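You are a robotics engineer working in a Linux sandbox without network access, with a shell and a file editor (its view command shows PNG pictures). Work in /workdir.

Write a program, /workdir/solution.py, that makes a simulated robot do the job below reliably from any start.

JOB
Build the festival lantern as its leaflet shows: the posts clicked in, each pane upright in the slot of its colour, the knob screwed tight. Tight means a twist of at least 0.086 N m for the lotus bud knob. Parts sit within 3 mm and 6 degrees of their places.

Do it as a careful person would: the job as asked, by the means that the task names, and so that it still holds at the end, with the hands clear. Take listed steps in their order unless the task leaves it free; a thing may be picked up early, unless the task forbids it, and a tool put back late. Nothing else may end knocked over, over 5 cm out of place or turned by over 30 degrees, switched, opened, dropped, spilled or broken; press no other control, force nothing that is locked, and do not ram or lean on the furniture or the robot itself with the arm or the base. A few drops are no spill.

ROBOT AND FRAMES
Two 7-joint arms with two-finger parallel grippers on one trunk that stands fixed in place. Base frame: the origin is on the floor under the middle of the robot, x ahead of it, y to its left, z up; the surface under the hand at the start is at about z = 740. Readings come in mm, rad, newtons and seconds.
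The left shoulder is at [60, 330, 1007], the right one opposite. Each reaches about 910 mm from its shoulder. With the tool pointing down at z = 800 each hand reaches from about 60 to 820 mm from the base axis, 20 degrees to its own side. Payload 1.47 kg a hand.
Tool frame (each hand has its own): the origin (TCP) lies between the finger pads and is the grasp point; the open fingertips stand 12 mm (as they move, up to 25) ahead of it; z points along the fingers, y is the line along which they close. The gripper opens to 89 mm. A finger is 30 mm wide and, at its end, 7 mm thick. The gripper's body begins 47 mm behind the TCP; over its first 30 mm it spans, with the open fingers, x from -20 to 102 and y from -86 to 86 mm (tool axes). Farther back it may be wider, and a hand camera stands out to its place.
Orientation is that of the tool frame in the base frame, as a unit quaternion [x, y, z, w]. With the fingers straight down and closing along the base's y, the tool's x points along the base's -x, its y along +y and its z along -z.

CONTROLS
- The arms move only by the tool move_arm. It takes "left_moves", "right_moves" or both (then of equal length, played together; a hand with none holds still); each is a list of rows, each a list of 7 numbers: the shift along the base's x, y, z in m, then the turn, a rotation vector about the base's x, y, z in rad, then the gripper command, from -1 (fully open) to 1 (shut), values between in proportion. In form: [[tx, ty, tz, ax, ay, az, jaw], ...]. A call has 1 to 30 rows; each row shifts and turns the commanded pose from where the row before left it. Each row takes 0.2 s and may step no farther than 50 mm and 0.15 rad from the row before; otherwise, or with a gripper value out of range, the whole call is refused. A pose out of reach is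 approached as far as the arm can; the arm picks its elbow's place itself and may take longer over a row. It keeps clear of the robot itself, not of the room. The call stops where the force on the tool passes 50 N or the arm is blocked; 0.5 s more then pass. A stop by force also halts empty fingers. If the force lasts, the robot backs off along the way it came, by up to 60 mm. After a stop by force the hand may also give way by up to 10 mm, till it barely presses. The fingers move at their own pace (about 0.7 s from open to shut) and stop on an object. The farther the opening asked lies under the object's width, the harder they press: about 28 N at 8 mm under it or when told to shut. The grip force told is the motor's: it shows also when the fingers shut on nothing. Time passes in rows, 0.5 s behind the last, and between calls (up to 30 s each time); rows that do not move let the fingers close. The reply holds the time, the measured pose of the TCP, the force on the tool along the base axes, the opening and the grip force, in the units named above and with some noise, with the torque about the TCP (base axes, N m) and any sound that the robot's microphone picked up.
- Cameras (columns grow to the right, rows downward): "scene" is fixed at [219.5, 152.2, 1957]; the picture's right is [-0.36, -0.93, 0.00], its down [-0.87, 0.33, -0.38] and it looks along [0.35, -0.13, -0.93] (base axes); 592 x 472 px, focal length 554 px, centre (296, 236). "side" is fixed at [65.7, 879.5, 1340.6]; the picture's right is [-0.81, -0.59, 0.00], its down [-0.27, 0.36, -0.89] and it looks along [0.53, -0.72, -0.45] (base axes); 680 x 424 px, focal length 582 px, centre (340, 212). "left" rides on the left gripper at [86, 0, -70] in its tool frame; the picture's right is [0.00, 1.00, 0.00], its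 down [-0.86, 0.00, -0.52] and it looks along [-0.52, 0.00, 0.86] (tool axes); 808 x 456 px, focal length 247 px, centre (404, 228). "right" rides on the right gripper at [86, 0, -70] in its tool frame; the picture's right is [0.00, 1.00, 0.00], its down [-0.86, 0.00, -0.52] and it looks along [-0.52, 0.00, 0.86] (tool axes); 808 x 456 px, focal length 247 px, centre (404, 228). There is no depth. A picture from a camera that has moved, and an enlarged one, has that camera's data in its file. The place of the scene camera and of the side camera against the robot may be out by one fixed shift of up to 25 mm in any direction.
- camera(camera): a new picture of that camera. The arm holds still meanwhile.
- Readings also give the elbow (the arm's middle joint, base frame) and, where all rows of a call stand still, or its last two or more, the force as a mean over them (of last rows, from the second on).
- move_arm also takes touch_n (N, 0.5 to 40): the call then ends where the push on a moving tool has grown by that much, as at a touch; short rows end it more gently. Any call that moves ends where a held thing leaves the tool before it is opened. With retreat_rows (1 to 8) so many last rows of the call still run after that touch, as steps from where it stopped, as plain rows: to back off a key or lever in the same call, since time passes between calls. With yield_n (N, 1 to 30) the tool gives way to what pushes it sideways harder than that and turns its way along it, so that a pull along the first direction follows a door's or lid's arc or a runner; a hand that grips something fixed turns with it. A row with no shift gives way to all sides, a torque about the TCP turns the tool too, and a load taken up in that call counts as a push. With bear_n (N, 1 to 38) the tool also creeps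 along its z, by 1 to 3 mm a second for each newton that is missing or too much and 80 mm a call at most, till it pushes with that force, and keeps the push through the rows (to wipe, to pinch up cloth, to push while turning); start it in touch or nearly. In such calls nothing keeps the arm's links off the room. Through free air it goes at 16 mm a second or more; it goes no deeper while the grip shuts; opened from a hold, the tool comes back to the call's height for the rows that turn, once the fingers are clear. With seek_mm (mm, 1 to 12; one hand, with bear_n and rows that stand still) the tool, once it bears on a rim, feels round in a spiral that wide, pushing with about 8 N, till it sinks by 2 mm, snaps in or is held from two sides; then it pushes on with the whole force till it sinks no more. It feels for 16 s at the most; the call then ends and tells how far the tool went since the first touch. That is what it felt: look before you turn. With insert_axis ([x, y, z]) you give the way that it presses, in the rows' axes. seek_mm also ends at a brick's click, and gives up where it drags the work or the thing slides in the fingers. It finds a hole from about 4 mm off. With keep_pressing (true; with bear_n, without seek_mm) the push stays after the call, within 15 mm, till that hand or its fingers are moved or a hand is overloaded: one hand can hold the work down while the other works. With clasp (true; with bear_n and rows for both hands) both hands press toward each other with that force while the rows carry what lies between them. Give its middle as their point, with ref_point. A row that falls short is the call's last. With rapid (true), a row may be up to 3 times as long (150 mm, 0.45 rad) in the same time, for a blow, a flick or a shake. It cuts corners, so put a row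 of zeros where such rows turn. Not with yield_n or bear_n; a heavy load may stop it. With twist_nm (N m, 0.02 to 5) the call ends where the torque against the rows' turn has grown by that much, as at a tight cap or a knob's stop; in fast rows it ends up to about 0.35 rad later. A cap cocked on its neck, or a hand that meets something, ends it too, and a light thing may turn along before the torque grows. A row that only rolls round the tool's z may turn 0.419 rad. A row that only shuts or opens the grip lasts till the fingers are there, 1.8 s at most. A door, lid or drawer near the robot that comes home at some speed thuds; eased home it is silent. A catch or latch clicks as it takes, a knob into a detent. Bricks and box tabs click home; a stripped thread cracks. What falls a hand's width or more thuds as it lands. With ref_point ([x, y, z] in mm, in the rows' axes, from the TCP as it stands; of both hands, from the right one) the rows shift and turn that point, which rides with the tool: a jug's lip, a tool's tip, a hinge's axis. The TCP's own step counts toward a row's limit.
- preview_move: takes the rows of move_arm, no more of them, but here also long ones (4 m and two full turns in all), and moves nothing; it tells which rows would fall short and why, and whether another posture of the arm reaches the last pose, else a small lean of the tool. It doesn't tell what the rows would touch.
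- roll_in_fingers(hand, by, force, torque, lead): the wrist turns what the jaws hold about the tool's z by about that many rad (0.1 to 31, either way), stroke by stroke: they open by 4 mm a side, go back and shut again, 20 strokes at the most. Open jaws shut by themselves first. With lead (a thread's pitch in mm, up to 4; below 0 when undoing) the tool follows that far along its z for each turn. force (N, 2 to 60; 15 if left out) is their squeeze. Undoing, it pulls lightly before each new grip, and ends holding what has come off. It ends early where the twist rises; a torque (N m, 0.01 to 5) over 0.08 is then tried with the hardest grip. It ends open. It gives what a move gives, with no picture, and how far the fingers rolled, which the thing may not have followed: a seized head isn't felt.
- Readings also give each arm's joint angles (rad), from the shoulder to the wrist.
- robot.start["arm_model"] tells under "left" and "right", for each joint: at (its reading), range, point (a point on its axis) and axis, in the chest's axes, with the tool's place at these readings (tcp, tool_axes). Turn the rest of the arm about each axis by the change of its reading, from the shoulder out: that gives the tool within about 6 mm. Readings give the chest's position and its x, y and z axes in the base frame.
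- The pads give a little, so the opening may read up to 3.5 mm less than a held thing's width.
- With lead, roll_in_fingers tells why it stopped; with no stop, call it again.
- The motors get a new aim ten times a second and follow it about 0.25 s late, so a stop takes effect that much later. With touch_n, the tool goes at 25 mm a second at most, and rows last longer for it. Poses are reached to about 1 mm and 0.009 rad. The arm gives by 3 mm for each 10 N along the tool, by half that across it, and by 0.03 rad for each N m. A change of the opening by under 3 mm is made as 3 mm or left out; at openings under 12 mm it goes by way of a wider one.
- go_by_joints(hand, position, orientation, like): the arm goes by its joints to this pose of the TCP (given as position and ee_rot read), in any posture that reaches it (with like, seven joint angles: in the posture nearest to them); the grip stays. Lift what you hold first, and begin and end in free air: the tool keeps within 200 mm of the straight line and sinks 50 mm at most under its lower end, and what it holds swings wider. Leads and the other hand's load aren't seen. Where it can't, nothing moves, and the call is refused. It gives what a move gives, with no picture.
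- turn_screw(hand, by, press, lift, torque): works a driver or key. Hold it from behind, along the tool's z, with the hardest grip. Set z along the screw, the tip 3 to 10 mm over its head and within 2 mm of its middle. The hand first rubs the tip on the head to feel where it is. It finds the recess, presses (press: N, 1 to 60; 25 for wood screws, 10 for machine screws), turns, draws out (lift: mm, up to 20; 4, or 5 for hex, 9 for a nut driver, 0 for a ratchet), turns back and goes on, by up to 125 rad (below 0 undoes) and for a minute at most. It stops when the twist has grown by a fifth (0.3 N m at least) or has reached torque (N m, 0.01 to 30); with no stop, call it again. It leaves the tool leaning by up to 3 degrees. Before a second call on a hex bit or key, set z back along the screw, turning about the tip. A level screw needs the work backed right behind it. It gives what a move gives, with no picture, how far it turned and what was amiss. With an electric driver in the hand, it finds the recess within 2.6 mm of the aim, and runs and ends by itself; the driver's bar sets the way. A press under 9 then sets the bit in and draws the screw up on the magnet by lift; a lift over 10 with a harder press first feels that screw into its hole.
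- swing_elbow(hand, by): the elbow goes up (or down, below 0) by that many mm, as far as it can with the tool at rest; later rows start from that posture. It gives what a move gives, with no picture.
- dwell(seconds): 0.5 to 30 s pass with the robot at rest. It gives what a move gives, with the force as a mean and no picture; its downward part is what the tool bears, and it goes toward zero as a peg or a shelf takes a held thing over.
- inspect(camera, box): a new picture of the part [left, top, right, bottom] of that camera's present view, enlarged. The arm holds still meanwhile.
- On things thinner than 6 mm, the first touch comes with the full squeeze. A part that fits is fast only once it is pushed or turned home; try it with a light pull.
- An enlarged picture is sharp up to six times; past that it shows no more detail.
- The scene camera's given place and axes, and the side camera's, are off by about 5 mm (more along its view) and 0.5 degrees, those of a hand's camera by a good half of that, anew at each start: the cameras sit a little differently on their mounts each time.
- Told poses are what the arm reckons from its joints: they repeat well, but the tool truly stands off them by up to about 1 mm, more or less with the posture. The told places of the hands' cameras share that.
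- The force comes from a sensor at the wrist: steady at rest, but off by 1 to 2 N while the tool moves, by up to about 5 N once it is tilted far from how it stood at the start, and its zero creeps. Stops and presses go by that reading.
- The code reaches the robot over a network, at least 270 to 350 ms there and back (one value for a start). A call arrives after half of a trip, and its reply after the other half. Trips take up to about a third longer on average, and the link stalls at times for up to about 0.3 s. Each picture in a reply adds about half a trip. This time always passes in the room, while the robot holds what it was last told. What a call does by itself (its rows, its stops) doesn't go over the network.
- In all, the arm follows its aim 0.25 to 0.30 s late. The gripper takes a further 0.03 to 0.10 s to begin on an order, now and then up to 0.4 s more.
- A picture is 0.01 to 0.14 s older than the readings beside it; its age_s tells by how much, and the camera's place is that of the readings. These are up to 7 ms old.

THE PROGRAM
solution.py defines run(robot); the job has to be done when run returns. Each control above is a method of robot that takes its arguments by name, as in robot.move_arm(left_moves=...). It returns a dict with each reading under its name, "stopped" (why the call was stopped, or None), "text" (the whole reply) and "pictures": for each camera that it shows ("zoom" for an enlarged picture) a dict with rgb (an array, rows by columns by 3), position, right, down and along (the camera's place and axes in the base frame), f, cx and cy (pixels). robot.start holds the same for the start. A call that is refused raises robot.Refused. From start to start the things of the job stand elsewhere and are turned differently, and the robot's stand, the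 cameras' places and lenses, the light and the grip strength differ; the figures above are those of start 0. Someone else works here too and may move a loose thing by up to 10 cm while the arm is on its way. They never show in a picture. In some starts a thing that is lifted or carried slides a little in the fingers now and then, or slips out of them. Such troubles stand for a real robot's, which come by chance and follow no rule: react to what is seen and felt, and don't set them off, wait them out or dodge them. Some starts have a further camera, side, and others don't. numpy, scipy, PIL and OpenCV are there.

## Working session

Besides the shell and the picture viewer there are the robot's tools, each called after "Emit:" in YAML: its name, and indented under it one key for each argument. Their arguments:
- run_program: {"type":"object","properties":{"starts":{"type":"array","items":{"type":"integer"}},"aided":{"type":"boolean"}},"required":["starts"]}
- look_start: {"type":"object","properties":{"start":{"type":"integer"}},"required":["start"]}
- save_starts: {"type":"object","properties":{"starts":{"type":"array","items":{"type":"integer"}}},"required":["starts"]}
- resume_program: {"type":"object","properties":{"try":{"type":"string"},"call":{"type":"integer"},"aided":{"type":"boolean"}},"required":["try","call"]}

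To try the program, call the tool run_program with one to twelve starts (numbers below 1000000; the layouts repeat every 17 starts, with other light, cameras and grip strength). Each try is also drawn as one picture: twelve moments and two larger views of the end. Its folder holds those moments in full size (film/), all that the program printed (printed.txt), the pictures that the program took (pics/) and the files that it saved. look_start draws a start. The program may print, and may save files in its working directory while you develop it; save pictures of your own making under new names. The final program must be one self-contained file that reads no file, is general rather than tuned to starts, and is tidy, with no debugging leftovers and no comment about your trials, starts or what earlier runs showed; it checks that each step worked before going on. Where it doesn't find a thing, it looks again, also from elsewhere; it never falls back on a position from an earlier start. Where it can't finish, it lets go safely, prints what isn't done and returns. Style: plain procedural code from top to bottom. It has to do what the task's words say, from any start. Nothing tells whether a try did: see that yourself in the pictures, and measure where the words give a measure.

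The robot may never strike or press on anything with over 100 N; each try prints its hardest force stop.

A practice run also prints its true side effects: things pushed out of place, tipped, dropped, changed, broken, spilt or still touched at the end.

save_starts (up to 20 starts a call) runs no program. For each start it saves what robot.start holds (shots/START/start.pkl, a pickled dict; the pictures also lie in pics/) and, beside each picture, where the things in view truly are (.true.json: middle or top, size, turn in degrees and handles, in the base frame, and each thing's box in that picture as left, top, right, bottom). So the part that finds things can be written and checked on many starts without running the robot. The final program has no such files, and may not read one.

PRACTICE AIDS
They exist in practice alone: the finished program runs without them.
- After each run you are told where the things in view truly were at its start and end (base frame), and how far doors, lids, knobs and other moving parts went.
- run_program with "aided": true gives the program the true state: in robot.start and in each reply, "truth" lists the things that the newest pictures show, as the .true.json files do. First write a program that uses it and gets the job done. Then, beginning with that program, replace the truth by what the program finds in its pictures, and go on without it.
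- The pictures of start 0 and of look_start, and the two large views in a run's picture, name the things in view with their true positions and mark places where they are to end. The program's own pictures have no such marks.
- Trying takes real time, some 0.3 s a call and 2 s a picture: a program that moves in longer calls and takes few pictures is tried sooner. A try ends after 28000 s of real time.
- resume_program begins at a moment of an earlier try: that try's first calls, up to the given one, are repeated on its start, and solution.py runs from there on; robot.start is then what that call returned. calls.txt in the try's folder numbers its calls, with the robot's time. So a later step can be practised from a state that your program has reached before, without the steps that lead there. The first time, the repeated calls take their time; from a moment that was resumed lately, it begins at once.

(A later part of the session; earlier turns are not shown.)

View /workdir/v/scenes0.png

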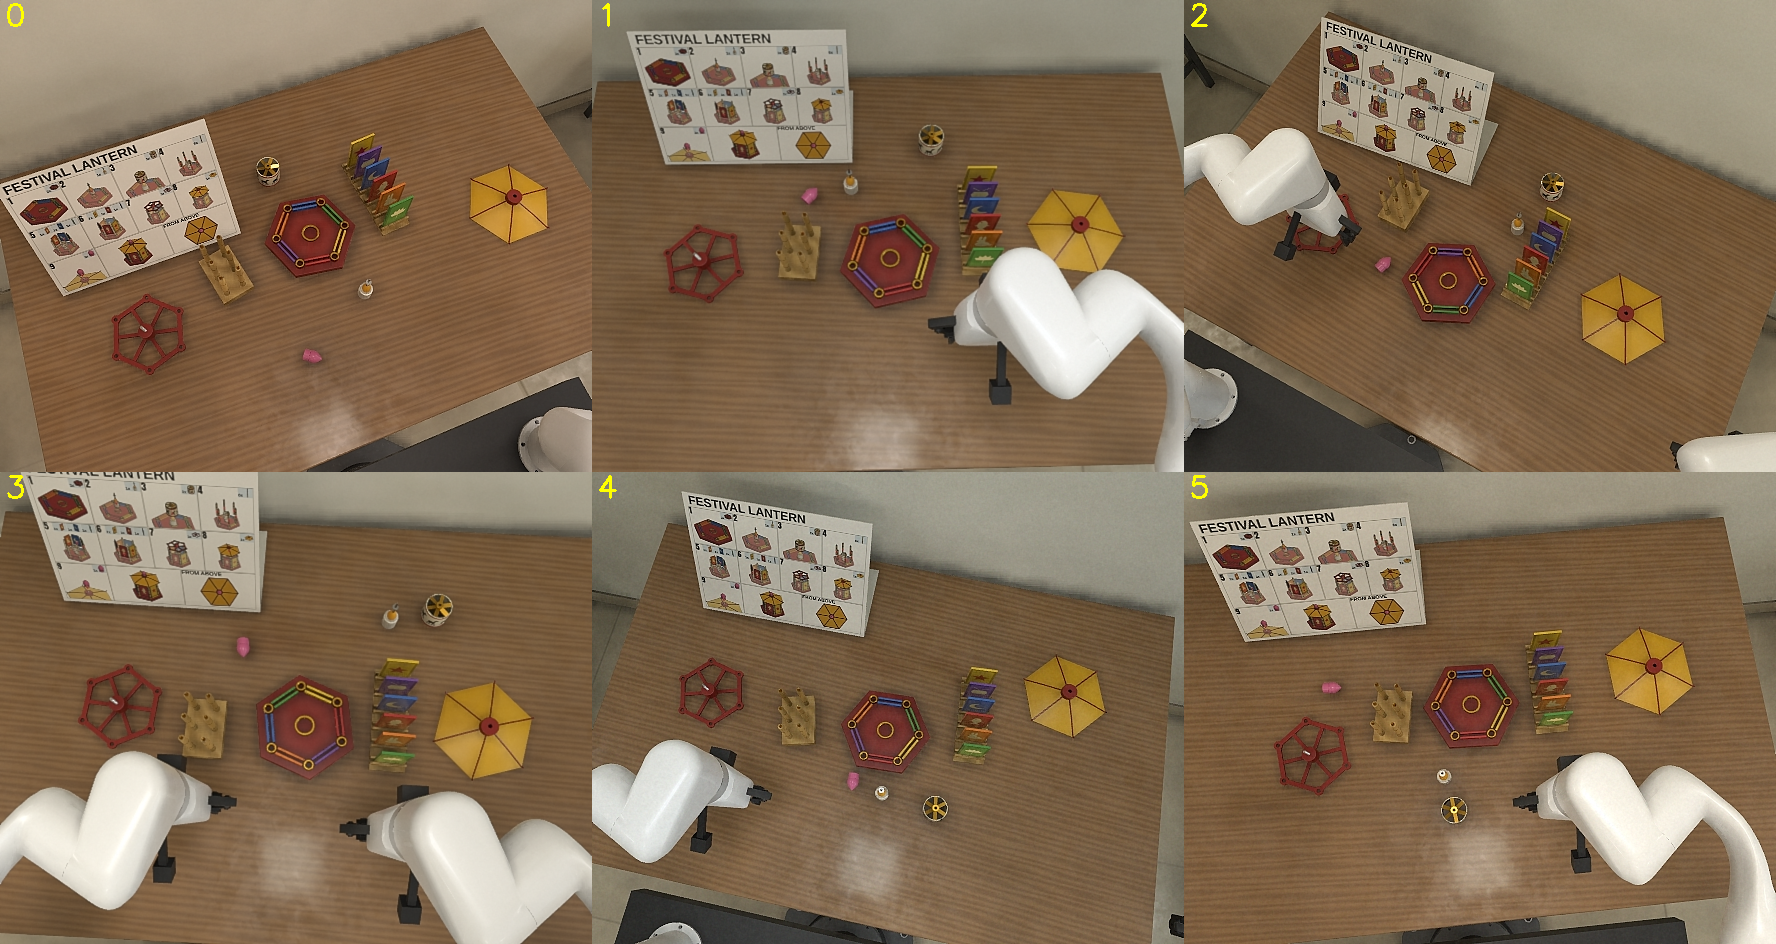

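View /workdir/v/scenes1.png

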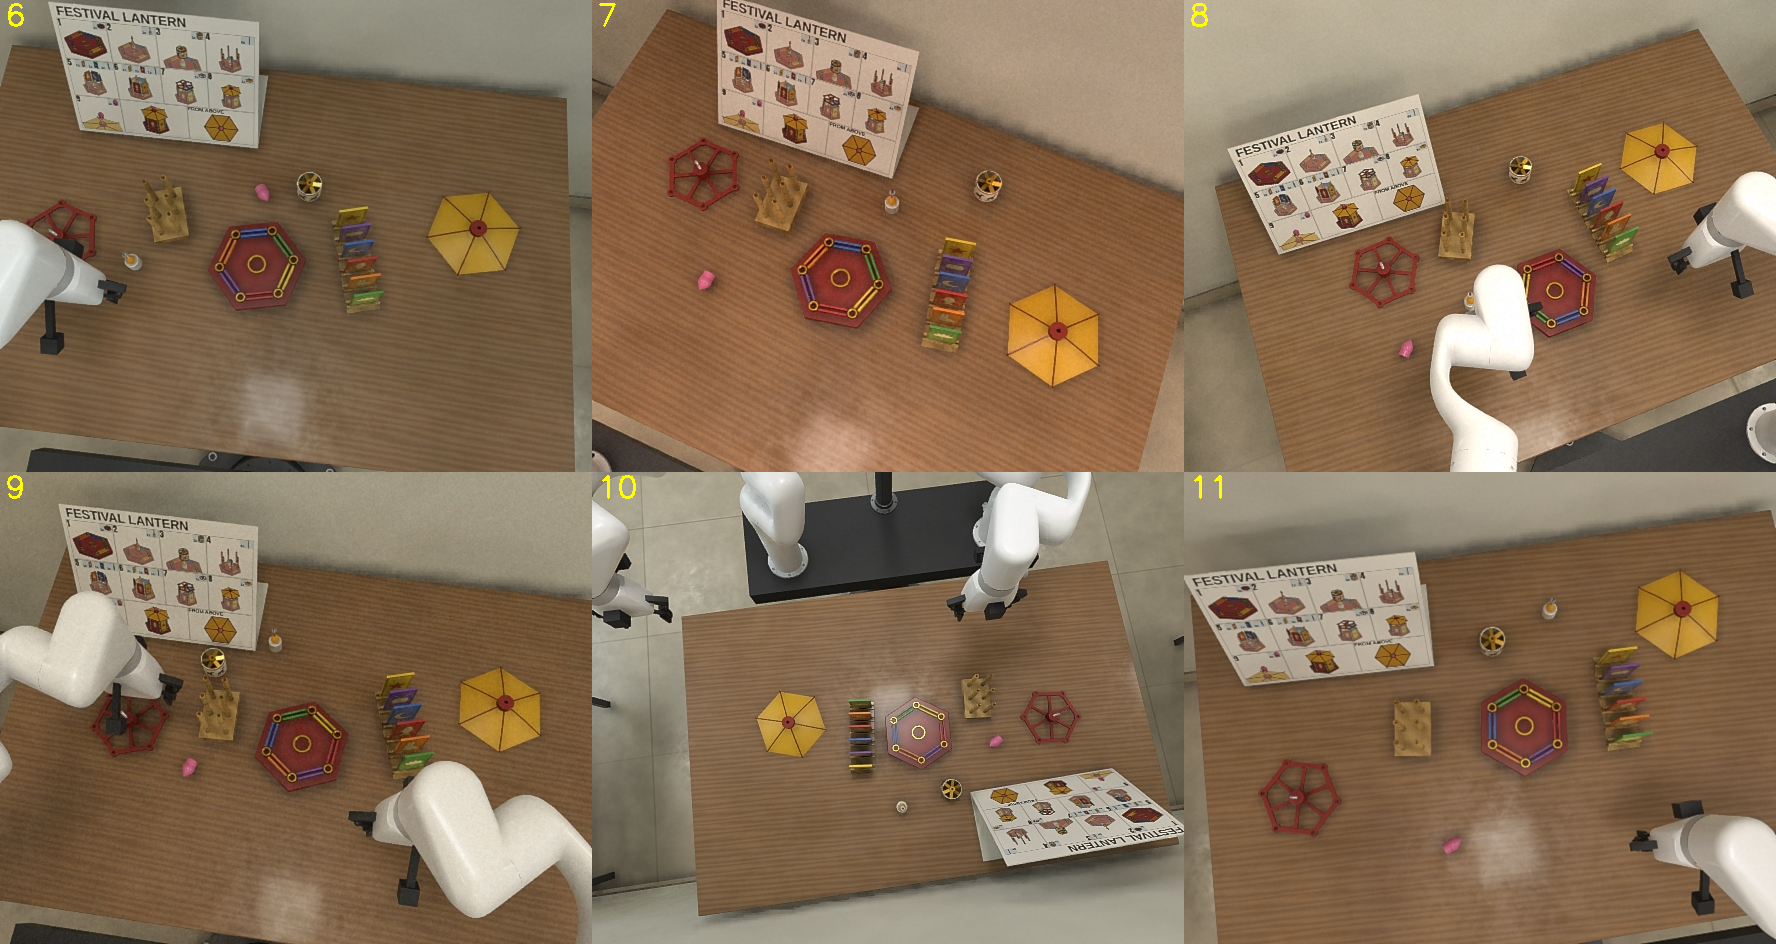

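View /workdir/v/scenes2.png

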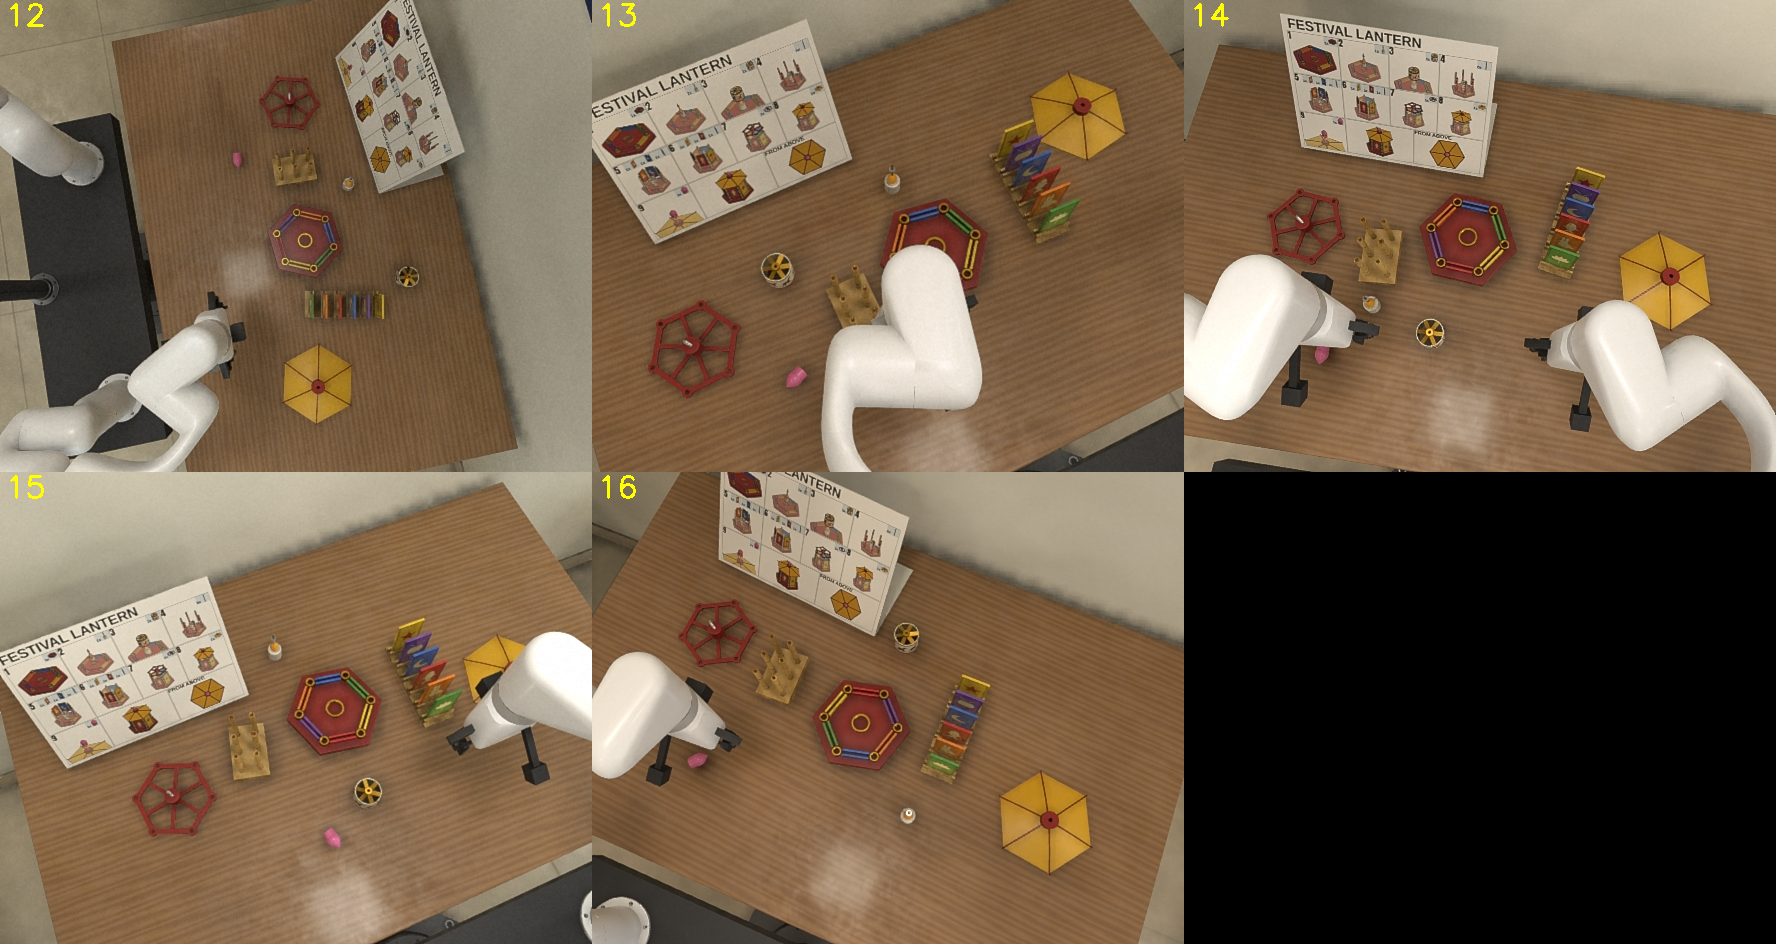

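```bash
cd /workdir; cat > tr.py <<'E'
import json,glob
def truth(s):
    out={}
    for f in glob.glob(f'shots/{s}/pics/*.true.json'):
        for t in json.load(open(f))['things']:
            out[(t['name'],tuple(t['centre']))]=t
    return list(out.values())
if __name__=='__main__':
  for s in range(17):
    T=truth(s)
    print('--',s)
    for t in sorted(T,key=lambda t:t['name']):
        if 'pane' in t['name'] and t['name'] not in('star pane','lotus pane'): continue
        if 'post' in t['name']: continue
        print('  ',t['name'],t['centre'],t['size'] if s==0 or 'knob' in t['name'] else '',t['yaw'],t['tilt'],t['foot_top_z'],{k:v for k,v in t.items() if k not in('name','centre','size','yaw','tilt','foot_top_z','box')} or '')
    print('   posts',[t['centre'][:2] for t in T if 'post' in t['name']],[t['yaw'] for t in T if 'post' in t['name']][:1])
E
python3 tr.py
cat > solution.py <<'E'
import numpy as np
def run(robot):
    for box in ([30,25,150,95],[140,25,260,95],[35,80,155,135],[140,80,260,135],[45,115,160,168],[150,115,265,168],[240,205,360,315],[170,200,250,290],[60,215,165,310],[195,115,365,215],[350,155,430,285],[425,180,540,280]):
        r=robot.inspect(camera="scene",box=box)
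        print(r['text']); print({k:(v if k!='rgb' else v.shape) for k,v in r['pictures']['zoom'].items()})
E
```

```text
-- 0
   lantern base [665.0, -49.0, 756.0] [216.0, 187.0, 32.0] -99.0 0 [740.0, 772.0] 
   lantern lamp [495.0, -113.0, 790.0] [30.0, 30.0, 100.0] -7.0 0 [740.0, 840.0] 
   lantern roof [574.0, -524.0, 762.0] [208.0, 180.0, 44.0] 31.0 0 [740.0, 784.0] 
   lotus pane [626.0, -243.0, 805.0] [59.0, 5.0, 118.0] -85.0 0 [746.0, 864.0] 
   shadow drum [849.0, -13.0, 768.0] [54.0, 54.0, 56.0] -159.0 0 [740.0, 796.0] 
   star pane [800.0, -228.0, 805.0] [59.0, 5.0, 118.0] -85.0 0 [746.0, 864.0] 
   top frame [579.0, 365.0, 772.0] [179.0, 157.0, 64.0] 167.0 0 [740.0, 804.0] 
   posts [[598.0, 175.0], [638.0, 183.0], [677.0, 191.0], [606.0, 136.0], [646.0, 144.0]] [-79.0]
-- 1
   lantern base [612.0, -111.0, 756.0]  -78.0 0 [740.0, 772.0] 
   lantern lamp [783.0, -28.0, 790.0]  53.0 0 [740.0, 840.0] 
   lantern roof [674.0, -514.0, 762.0]  21.0 0 [740.0, 784.0] 
   lotus pane [594.0, -298.0, 805.0]  -91.0 0 [746.0, 864.0] 
   shadow drum [887.0, -209.0, 768.0]  171.0 0 [740.0, 796.0] 
   star pane [769.0, -300.0, 805.0]  -91.0 0 [746.0, 864.0] 
   top frame [616.0, 284.0, 772.0]  -106.0 0 [740.0, 804.0] 
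   posts [[593.0, 101.0], [633.0, 98.0], [673.0, 95.0], [590.0, 62.0], [629.0, 58.0]] [-95.0]
-- 2
   lantern base [527.0, -4.0, 756.0]  175.0 0 [740.0, 772.0] 
   lantern lamp [723.0, -84.0, 790.0]  30.0 0 [740.0, 840.0] 
   lantern roof [635.0, -391.0, 762.0]  -34.0 0 [740.0, 784.0] 
   lotus pane [573.0, -160.0, 805.0]  -92.0 0 [746.0, 864.0] 
   shadow drum [851.0, -113.0, 768.0]  -71.0 0 [740.0, 796.0] 
   star pane [748.0, -167.0, 805.0]  -92.0 0 [746.0, 864.0] 
   top frame [524.0, 340.0, 772.0]  171.0 0 [740.0, 804.0] 
   posts [[610.0, 205.0], [650.0, 205.0], [690.0, 205.0], [610.0, 165.0], [650.0, 165.0]] [-90.0]
-- 3
   lantern base [620.0, -61.0, 756.0]  8.0 0 [740.0, 772.0] 
   lantern lamp [856.0, -230.0, 790.0]  134.0 0 [740.0, 840.0] 
   lantern roof [633.0, -424.0, 762.0]  -14.0 0 [740.0, 784.0] 
   lotus pane [557.0, -230.0, 805.0]  -93.0 0 [746.0, 864.0] 
   shadow drum [877.0, -326.0, 768.0]  -79.0 0 [740.0, 796.0] 
   star pane [731.0, -238.0, 805.0]  -93.0 0 [746.0, 864.0] 
   top frame [646.0, 317.0, 772.0]  -65.0 0 [740.0, 804.0] 
   posts [[566.0, 158.0], [606.0, 157.0], [646.0, 156.0], [565.0, 118.0], [605.0, 117.0]] [-91.0]
-- 4
   lantern base [632.0, -16.0, 756.0]  -87.0 0 [740.0, 772.0] 
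   lantern lamp [487.0, -39.0, 790.0]  -176.0 0 [740.0, 840.0] 
   lantern roof [811.0, -426.0, 762.0]  138.0 0 [740.0, 784.0] 
   lotus pane [617.0, -222.0, 805.0]  -86.0 0 [746.0, 864.0] 
   shadow drum [476.0, -163.0, 768.0]  68.0 0 [740.0, 796.0] 
   star pane [792.0, -210.0, 805.0]  -86.0 0 [746.0, 864.0] 
   top frame [642.0, 423.0, 772.0]  -164.0 0 [740.0, 804.0] 
   posts [[571.0, 202.0], [610.0, 212.0], [648.0, 222.0], [581.0, 163.0], [620.0, 173.0]] [-75.0]
-- 5
   lantern base [663.0, -66.0, 756.0]  -92.0 0 [740.0, 772.0] 
   lantern lamp [509.0, 8.0, 790.0]  125.0 0 [740.0, 840.0] 
   lantern roof [707.0, -480.0, 762.0]  -57.0 0 [740.0, 784.0] 
   lotus pane [603.0, -240.0, 805.0]  -90.0 0 [746.0, 864.0] 
   shadow drum [435.0, -8.0, 768.0]  -173.0 0 [740.0, 796.0] 
   star pane [778.0, -240.0, 805.0]  -90.0 0 [746.0, 864.0] 
   top frame [586.0, 295.0, 772.0]  8.0 0 [740.0, 804.0] 
   posts [[618.0, 136.0], [657.0, 130.0], [697.0, 123.0], [612.0, 96.0], [651.0, 90.0]] [-99.0]
-- 6
   lantern base [589.0, 57.0, 756.0]  -78.0 0 [740.0, 772.0] 
   lantern lamp [566.0, 324.0, 790.0]  18.0 0 [740.0, 840.0] 
   lantern roof [717.0, -413.0, 762.0]  -78.0 0 [740.0, 784.0] 
   lotus pane [532.0, -178.0, 805.0]  -75.0 0 [746.0, 864.0] 
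   shadow drum [776.0, -39.0, 768.0]  29.0 0 [740.0, 796.0] 
   star pane [702.0, -134.0, 805.0]  -75.0 0 [746.0, 864.0] 
   top frame [606.0, 500.0, 772.0]  131.0 0 [740.0, 804.0] 
   posts [[637.0, 274.0], [675.0, 286.0], [713.0, 299.0], [649.0, 236.0], [687.0, 248.0]] [-72.0]
-- 7
   lantern base [611.0, 42.0, 756.0]  -78.0 0 [740.0, 772.0] 
   lantern lamp [805.0, 9.0, 790.0]  -93.0 0 [740.0, 840.0] 
   lantern roof [676.0, -402.0, 762.0]  16.0 0 [740.0, 784.0] 
   lotus pane [574.0, -195.0, 805.0]  -78.0 0 [746.0, 864.0] 
   shadow drum [922.0, -167.0, 768.0]  -81.0 0 [740.0, 796.0] 
   star pane [745.0, -160.0, 805.0]  -78.0 0 [746.0, 864.0] 
   top frame [716.0, 426.0, 772.0]  89.0 0 [740.0, 804.0] 
   posts [[674.0, 246.0], [714.0, 249.0], [754.0, 252.0], [677.0, 206.0], [717.0, 209.0]] [-86.0]
-- 8
   lantern base [520.0, -6.0, 756.0]  91.0 0 [740.0, 772.0] 
   lantern lamp [564.0, 185.0, 790.0]  84.0 0 [740.0, 840.0] 
   lantern roof [754.0, -395.0, 762.0]  27.0 0 [740.0, 784.0] 
   lotus pane [563.0, -188.0, 805.0]  -86.0 0 [746.0, 864.0] 
   shadow drum [835.0, -47.0, 768.0]  -59.0 0 [740.0, 796.0] 
   star pane [738.0, -177.0, 805.0]  -86.0 0 [746.0, 864.0] 
   top frame [712.0, 349.0, 772.0]  -86.0 0 [740.0, 804.0] 
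   posts [[704.0, 194.0], [740.0, 177.0], [776.0, 159.0], [687.0, 158.0], [723.0, 141.0]] [-115.0]
-- 9
   lantern base [604.0, -55.0, 756.0]  -8.0 0 [740.0, 772.0] 
   lantern lamp [844.0, 42.0, 790.0]  -91.0 0 [740.0, 840.0] 
   lantern roof [756.0, -492.0, 762.0]  -1.0 0 [740.0, 784.0] 
   lotus pane [583.0, -292.0, 805.0]  -74.0 0 [746.0, 864.0] 
   shadow drum [770.0, 174.0, 768.0]  -73.0 0 [740.0, 796.0] 
   star pane [752.0, -243.0, 805.0]  -74.0 0 [746.0, 864.0] 
   top frame [611.0, 343.0, 772.0]  -132.0 0 [740.0, 804.0] 
   posts [[607.0, 157.0], [647.0, 159.0], [687.0, 160.0], [609.0, 117.0], [649.0, 119.0]] [-88.0]
-- 10
   lantern base [665.0, -5.0, 756.0]  177.0 0 [740.0, 772.0] 
   lantern lamp [866.0, -84.0, 790.0]  -45.0 0 [740.0, 840.0] 
   lantern roof [585.0, -373.0, 762.0]  -47.0 0 [740.0, 784.0] 
   lotus pane [567.0, -159.0, 805.0]  -96.0 0 [746.0, 864.0] 
   shadow drum [836.0, 60.0, 768.0]  105.0 0 [740.0, 796.0] 
   star pane [740.0, -178.0, 805.0]  -96.0 0 [746.0, 864.0] 
   top frame [672.0, 392.0, 772.0]  22.0 0 [740.0, 804.0] 
   posts [[550.0, 204.0], [590.0, 200.0], [629.0, 197.0], [546.0, 164.0], [586.0, 161.0]] [-95.0]
-- 11
   lantern base [662.0, -20.0, 756.0]  -8.0 0 [740.0, 772.0] 
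   lantern lamp [911.0, -120.0, 790.0]  43.0 0 [740.0, 840.0] 
   lantern roof [863.0, -407.0, 762.0]  165.0 0 [740.0, 784.0] 
   lotus pane [600.0, -229.0, 805.0]  -92.0 0 [746.0, 864.0] 
   shadow drum [856.0, 19.0, 768.0]  179.0 0 [740.0, 796.0] 
   star pane [775.0, -233.0, 805.0]  -92.0 0 [746.0, 864.0] 
   top frame [587.0, 479.0, 772.0]  135.0 0 [740.0, 804.0] 
   posts [[657.0, 244.0], [696.0, 239.0], [736.0, 233.0], [652.0, 204.0], [691.0, 199.0]] [-98.0]
-- 12
   lantern base [637.0, -18.0, 756.0]  -85.0 0 [740.0, 772.0] 
   lantern lamp [788.0, 111.0, 790.0]  -19.0 0 [740.0, 840.0] 
   lantern roof [590.0, -405.0, 762.0]  76.0 0 [740.0, 784.0] 
   lotus pane [618.0, -191.0, 805.0]  -102.0 0 [746.0, 864.0] 
   shadow drum [886.0, -172.0, 768.0]  -4.0 0 [740.0, 796.0] 
   star pane [789.0, -228.0, 805.0]  -102.0 0 [746.0, 864.0] 
   top frame [677.0, 385.0, 772.0]  -136.0 0 [740.0, 804.0] 
   posts [[610.0, 206.0], [650.0, 204.0], [690.0, 202.0], [609.0, 166.0], [649.0, 164.0]] [-93.0]
-- 13
   lantern base [615.0, 32.0, 756.0]  -98.0 0 [740.0, 772.0] 
   lantern lamp [772.0, 49.0, 790.0]  96.0 0 [740.0, 840.0] 
   lantern roof [759.0, -370.0, 762.0]  160.0 0 [740.0, 784.0] 
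   lotus pane [560.0, -190.0, 805.0]  -91.0 0 [746.0, 864.0] 
   shadow drum [695.0, 319.0, 768.0]  74.0 0 [740.0, 796.0] 
   star pane [735.0, -194.0, 805.0]  -91.0 0 [746.0, 864.0] 
   top frame [630.0, 512.0, 772.0]  -88.0 0 [740.0, 804.0] 
   posts [[527.0, 233.0], [567.0, 234.0], [607.0, 234.0], [527.0, 193.0], [567.0, 194.0]] [-89.0]
-- 14
   lantern base [671.0, 50.0, 756.0]  -95.0 0 [740.0, 772.0] 
   lantern lamp [500.0, 223.0, 790.0]  -8.0 0 [740.0, 840.0] 
   lantern roof [643.0, -374.0, 762.0]  9.0 0 [740.0, 784.0] 
   lotus pane [639.0, -144.0, 805.0]  -102.0 0 [746.0, 864.0] 
   shadow drum [458.0, 93.0, 768.0]  -29.0 0 [740.0, 796.0] 
   star pane [810.0, -180.0, 805.0]  -102.0 0 [746.0, 864.0] 
   top frame [651.0, 404.0, 772.0]  143.0 0 [740.0, 804.0] 
   posts [[563.0, 243.0], [603.0, 246.0], [643.0, 248.0], [565.0, 203.0], [605.0, 206.0]] [-86.0]
-- 15
   lantern base [663.0, -8.0, 756.0]  -101.0 0 [740.0, 772.0] 
   lantern lamp [845.0, 60.0, 790.0]  -122.0 0 [740.0, 840.0] 
   lantern roof [588.0, -405.0, 762.0]  44.0 0 [740.0, 784.0] 
   lotus pane [567.0, -212.0, 805.0]  -91.0 0 [746.0, 864.0] 
   shadow drum [464.0, 8.0, 768.0]  -7.0 0 [740.0, 796.0] 
   star pane [742.0, -215.0, 805.0]  -91.0 0 [746.0, 864.0] 
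   top frame [617.0, 380.0, 772.0]  -172.0 0 [740.0, 804.0] 
   posts [[613.0, 229.0], [651.0, 219.0], [690.0, 209.0], [603.0, 190.0], [641.0, 180.0]] [-104.0]
-- 16
   lantern base [629.0, 53.0, 756.0]  104.0 0 [740.0, 772.0] 
   lantern lamp [486.0, -114.0, 790.0]  105.0 0 [740.0, 840.0] 
   lantern roof [587.0, -383.0, 762.0]  -157.0 0 [740.0, 784.0] 
   lotus pane [603.0, -140.0, 805.0]  -90.0 0 [746.0, 864.0] 
   shadow drum [847.0, 36.0, 768.0]  59.0 0 [740.0, 796.0] 
   star pane [777.0, -140.0, 805.0]  -90.0 0 [746.0, 864.0] 
   top frame [704.0, 442.0, 772.0]  -61.0 0 [740.0, 804.0] 
   posts [[623.0, 275.0], [663.0, 276.0], [703.0, 278.0], [625.0, 235.0], [665.0, 236.0]] [-88.0]
```

Emit:
run_program:
  starts: [1]
  aided: true

```text
start 1: the program ran to its end; ended at 6 s after 12 calls; force stops 0; side effects: none; picture: runs/002_start1/film.png
truly, at the start (base frame, mm): lantern base middle [612.0, -111.0, 756.0], turned -78.0 degrees; lantern lamp middle [783.0, -28.0, 790.0], turned 53.0 degrees; shadow drum middle [887.0, -209.0, 768.0], turned 171.0 degrees; carp pane middle [664.0, -299.0, 805.0], turned -91.0 degrees; star pane middle [769.0, -300.0, 805.0], turned -91.0 degrees; lotus pane middle [594.0, -298.0, 805.0], turned -91.0 degrees; moon pane middle [699.0, -300.0, 805.0], turned -91.0 degrees; hare pane middle [629.0, -299.0, 805.0], turned -91.0 degrees; drum pane middle [734.0, -300.0, 805.0], turned -91.0 degrees; top frame middle [616.0, 284.0, 772.0], turned -106.0 degrees; lantern roof middle [674.0, -514.0, 762.0], turned 21.0 degrees; lantern post middle [593.0, 101.0, 813.0], turned -95.0 degrees; lantern post middle [633.0, 98.0, 813.0], turned -95.0 degrees; lantern post middle [673.0, 95.0, 813.0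], turned -95.0 degrees; lantern post middle [590.0, 62.0, 813.0], turned -95.0 degrees; lantern post middle [629.0, 58.0, 813.0], turned -95.0 degrees
truly, at the end (base frame, mm): lantern base middle [612.0, -111.0, 756.0], turned -78.0 degrees; lantern lamp middle [783.0, -28.0, 790.0], turned 53.0 degrees; shadow drum middle [887.0, -209.0, 768.0], turned 171.0 degrees; carp pane middle [664.0, -299.0, 805.0], turned -91.0 degrees; star pane middle [769.0, -300.0, 805.0], turned -91.0 degrees; lotus pane middle [594.0, -298.0, 805.0], turned -91.0 degrees; moon pane middle [699.0, -300.0, 805.0], turned -91.0 degrees; hare pane middle [629.0, -299.0, 805.0], turned -91.0 degrees; drum pane middle [734.0, -300.0, 805.0], turned -91.0 degrees; top frame middle [616.0, 284.0, 772.0], turned -106.0 degrees; lantern roof middle [674.0, -514.0, 762.0], turned 21.0 degrees; lantern post middle [593.0, 101.0, 813.0], turned -95.0 degrees; lantern post middle [633.0, 98.0, 813.0], turned -95.0 degrees; lantern post middle [673.0, 95.0, 813.0], turned -95.0 degrees; lantern post middle [590.0, 62.0, 813.0], turned -95.0 degrees; lantern post middle [629.0, 58.0, 813.0], turned -95.0 degrees
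 2836.1, 'cx': 769.6, 'cy': 869.9, 'age_s': 0.086, 'rgb': (472, 592, 3)}
5.15 times; it has an f, cx and cy of its own
{'position': array([ 232.8,  -87.3, 1928.7]), 'right': array([-0.0204, -0.9998,  0.    ]), 'down': array([-0.9374,  0.0192, -0.3477]), 'along': array([ 0.3476, -0.0071, -0.9376]), 'f': 2959.4, 'cx': 1292.1, 'cy': 722.5, 'age_s': 0.071, 'rgb': (472, 592, 3)}
5.15 times; it has an f, cx and cy of its own
{'position': array([ 232.8,  -87.3, 1928.7]), 'right': array([-0.0204, -0.9998,  0.    ]), 'down': array([-0.9374,  0.0192, -0.3477]), 'along': array([ 0.3476, -0.0071, -0.9376]), 'f': 2959.4, 'cx': 751.6, 'cy': 722.5, 'age_s': 0.106, 'rgb': (472, 592, 3)}
4.29 times; it has an f, cx and cy of its own
{'position': array([ 232.8,  -87.3, 1928.7]), 'right': array([-0.0204, -0.9998,  0.    ]), 'down': array([-0.9374,  0.0192, -0.3477]), 'along': array([ 0.3476, -0.0071, -0.9376]), 'f': 2466.8, 'cx': 278.8, 'cy': 133.0, 'age_s': 0.122, 'rgb': (472, 592, 3)}
5.24 times; it has an f, cx and cy of its own
{'position': array([ 232.8,  -87.3, 1928.7]), 'right': array([-0.0204, -0.9998,  0.    ]), 'down': array([-0.9374,  0.0192, -0.3477]), 'along': array([ 0.3476, -0.0071, -0.9376]), 'f': 3015.0, 'cx': 747.0, 'cy': 188.8, 'age_s': 0.107, 'rgb': (472, 592, 3)}
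4.97 times; it has an f, cx and cy of its own
{'position': array([ 232.8,  -87.3, 1928.7]), 'right': array([-0.0204, -0.9998,  0.    ]), 'down': array([-0.9374,  0.0192, -0.3477]), 'along': array([ 0.3476, -0.0071, -0.9376]), 'f': 2856.3, 'cx': 1207.7, 'cy': 104.3, 'age_s': 0.066, 'rgb': (472, 592, 3)}
3.48 times; it has an f, cx and cy of its own
{'position': array([ 232.8,  -87.3, 1928.7]), 'right': array([-0.0204, -0.9998,  0.    ]), 'down': array([-0.9374,  0.0192, -0.3477]), 'along': array([ 0.3476, -0.0071, -0.9376]), 'f': 2002.0, 'cx': 351.7, 'cy': 483.2, 'age_s': 0.081, 'rgb': (472, 592, 3)}
3.63 times; it has an f, cx and cy of its own
{'position': array([ 232.8,  -87.3, 1928.7]), 'right': array([-0.0204, -0.9998,  0.    ]), 'down': array([-0.9374,  0.0192, -0.3477]), 'along': array([ 0.3476, -0.0071, -0.9376]), 'f': 2087.3, 'cx': -45.3, 'cy': 294.1, 'age_s': 0.106, 'rgb': (472, 592, 3)}
4.72 times; it has an f, cx and cy of its own
{'position': array([ 232.8,  -87.3, 1928.7]), 'right': array([-0.0204, -0.9998,  0.    ]), 'down': array([-0.9374,  0.0192, -0.3477]), 'along': array([ 0.3476, -0.0071, -0.9376]), 'f': 2713.5, 'cx': -584.3, 'cy': 264.3, 'age_s': 0.092, 'rgb': (472, 592, 3)}
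```

```bash
cd /workdir; ls runs runs/002_start1 runs/002_start1/pics; cat runs/002_start1/calls.txt; cat > mont.py <<'E'
import sys,cv2,numpy as np
def mont(out,ims,cols,w=None):
    ims=[cv2.imread(i) if isinstance(i,str) else i for i in ims]
    if w: ims=[cv2.resize(i,(w,int(i.shape[0]*w/i.shape[1])),interpolation=cv2.INTER_AREA) for i in ims]
    H=max(i.shape[0] for i in ims);W=max(i.shape[1] for i in ims)
    rows=(len(ims)+cols-1)//cols
    M=np.zeros((rows*H,cols*W,3),np.uint8)
    for k,i in enumerate(ims):
        M[k//cols*H:k//cols*H+i.shape[0],k%cols*W:k%cols*W+i.shape[1]]=i
    cv2.imwrite(out,M)
if __name__=='__main__':
    mont(sys.argv[1],sys.argv[4:],int(sys.argv[2]),int(sys.argv[3]) or None)
E
f=(runs/002_start1/pics/*zoom*.png); python3 mont.py v/a.png 2 0 ${f[@]:0:6};  python3 mont.py v/b.png 3 0 ${f[@]:6:6}
```

```text
runs:
002_start1

runs/002_start1:
calls.txt
film
film.png
pics
printed.txt
solution.py

runs/002_start1/pics:
000_left.json
000_left.png
000_right.json
000_right.png
000_scene.json
000_scene.png
000_side.json
000_side.png
001_zoom.json
001_zoom.png
002_zoom.json
002_zoom.png
003_zoom.json
003_zoom.png
004_zoom.json
004_zoom.png
005_zoom.json
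005_zoom.png
006_zoom.json
006_zoom.png
007_zoom.json
007_zoom.png
008_zoom.json
008_zoom.png
009_zoom.json
009_zoom.png
010_zoom.json
010_zoom.png
011_zoom.json
011_zoom.png
012_zoom.json
012_zoom.png
1 0.2 s inspect
2 0.7 s inspect
3 1.1 s inspect
4 1.6 s inspect
5 2.0 s inspect
6 2.5 s inspect
7 3.0 s inspect
8 3.5 s inspect
9 4.0 s inspect
10 4.4 s inspect
11 4.9 s inspect
12 5.4 s inspect
```

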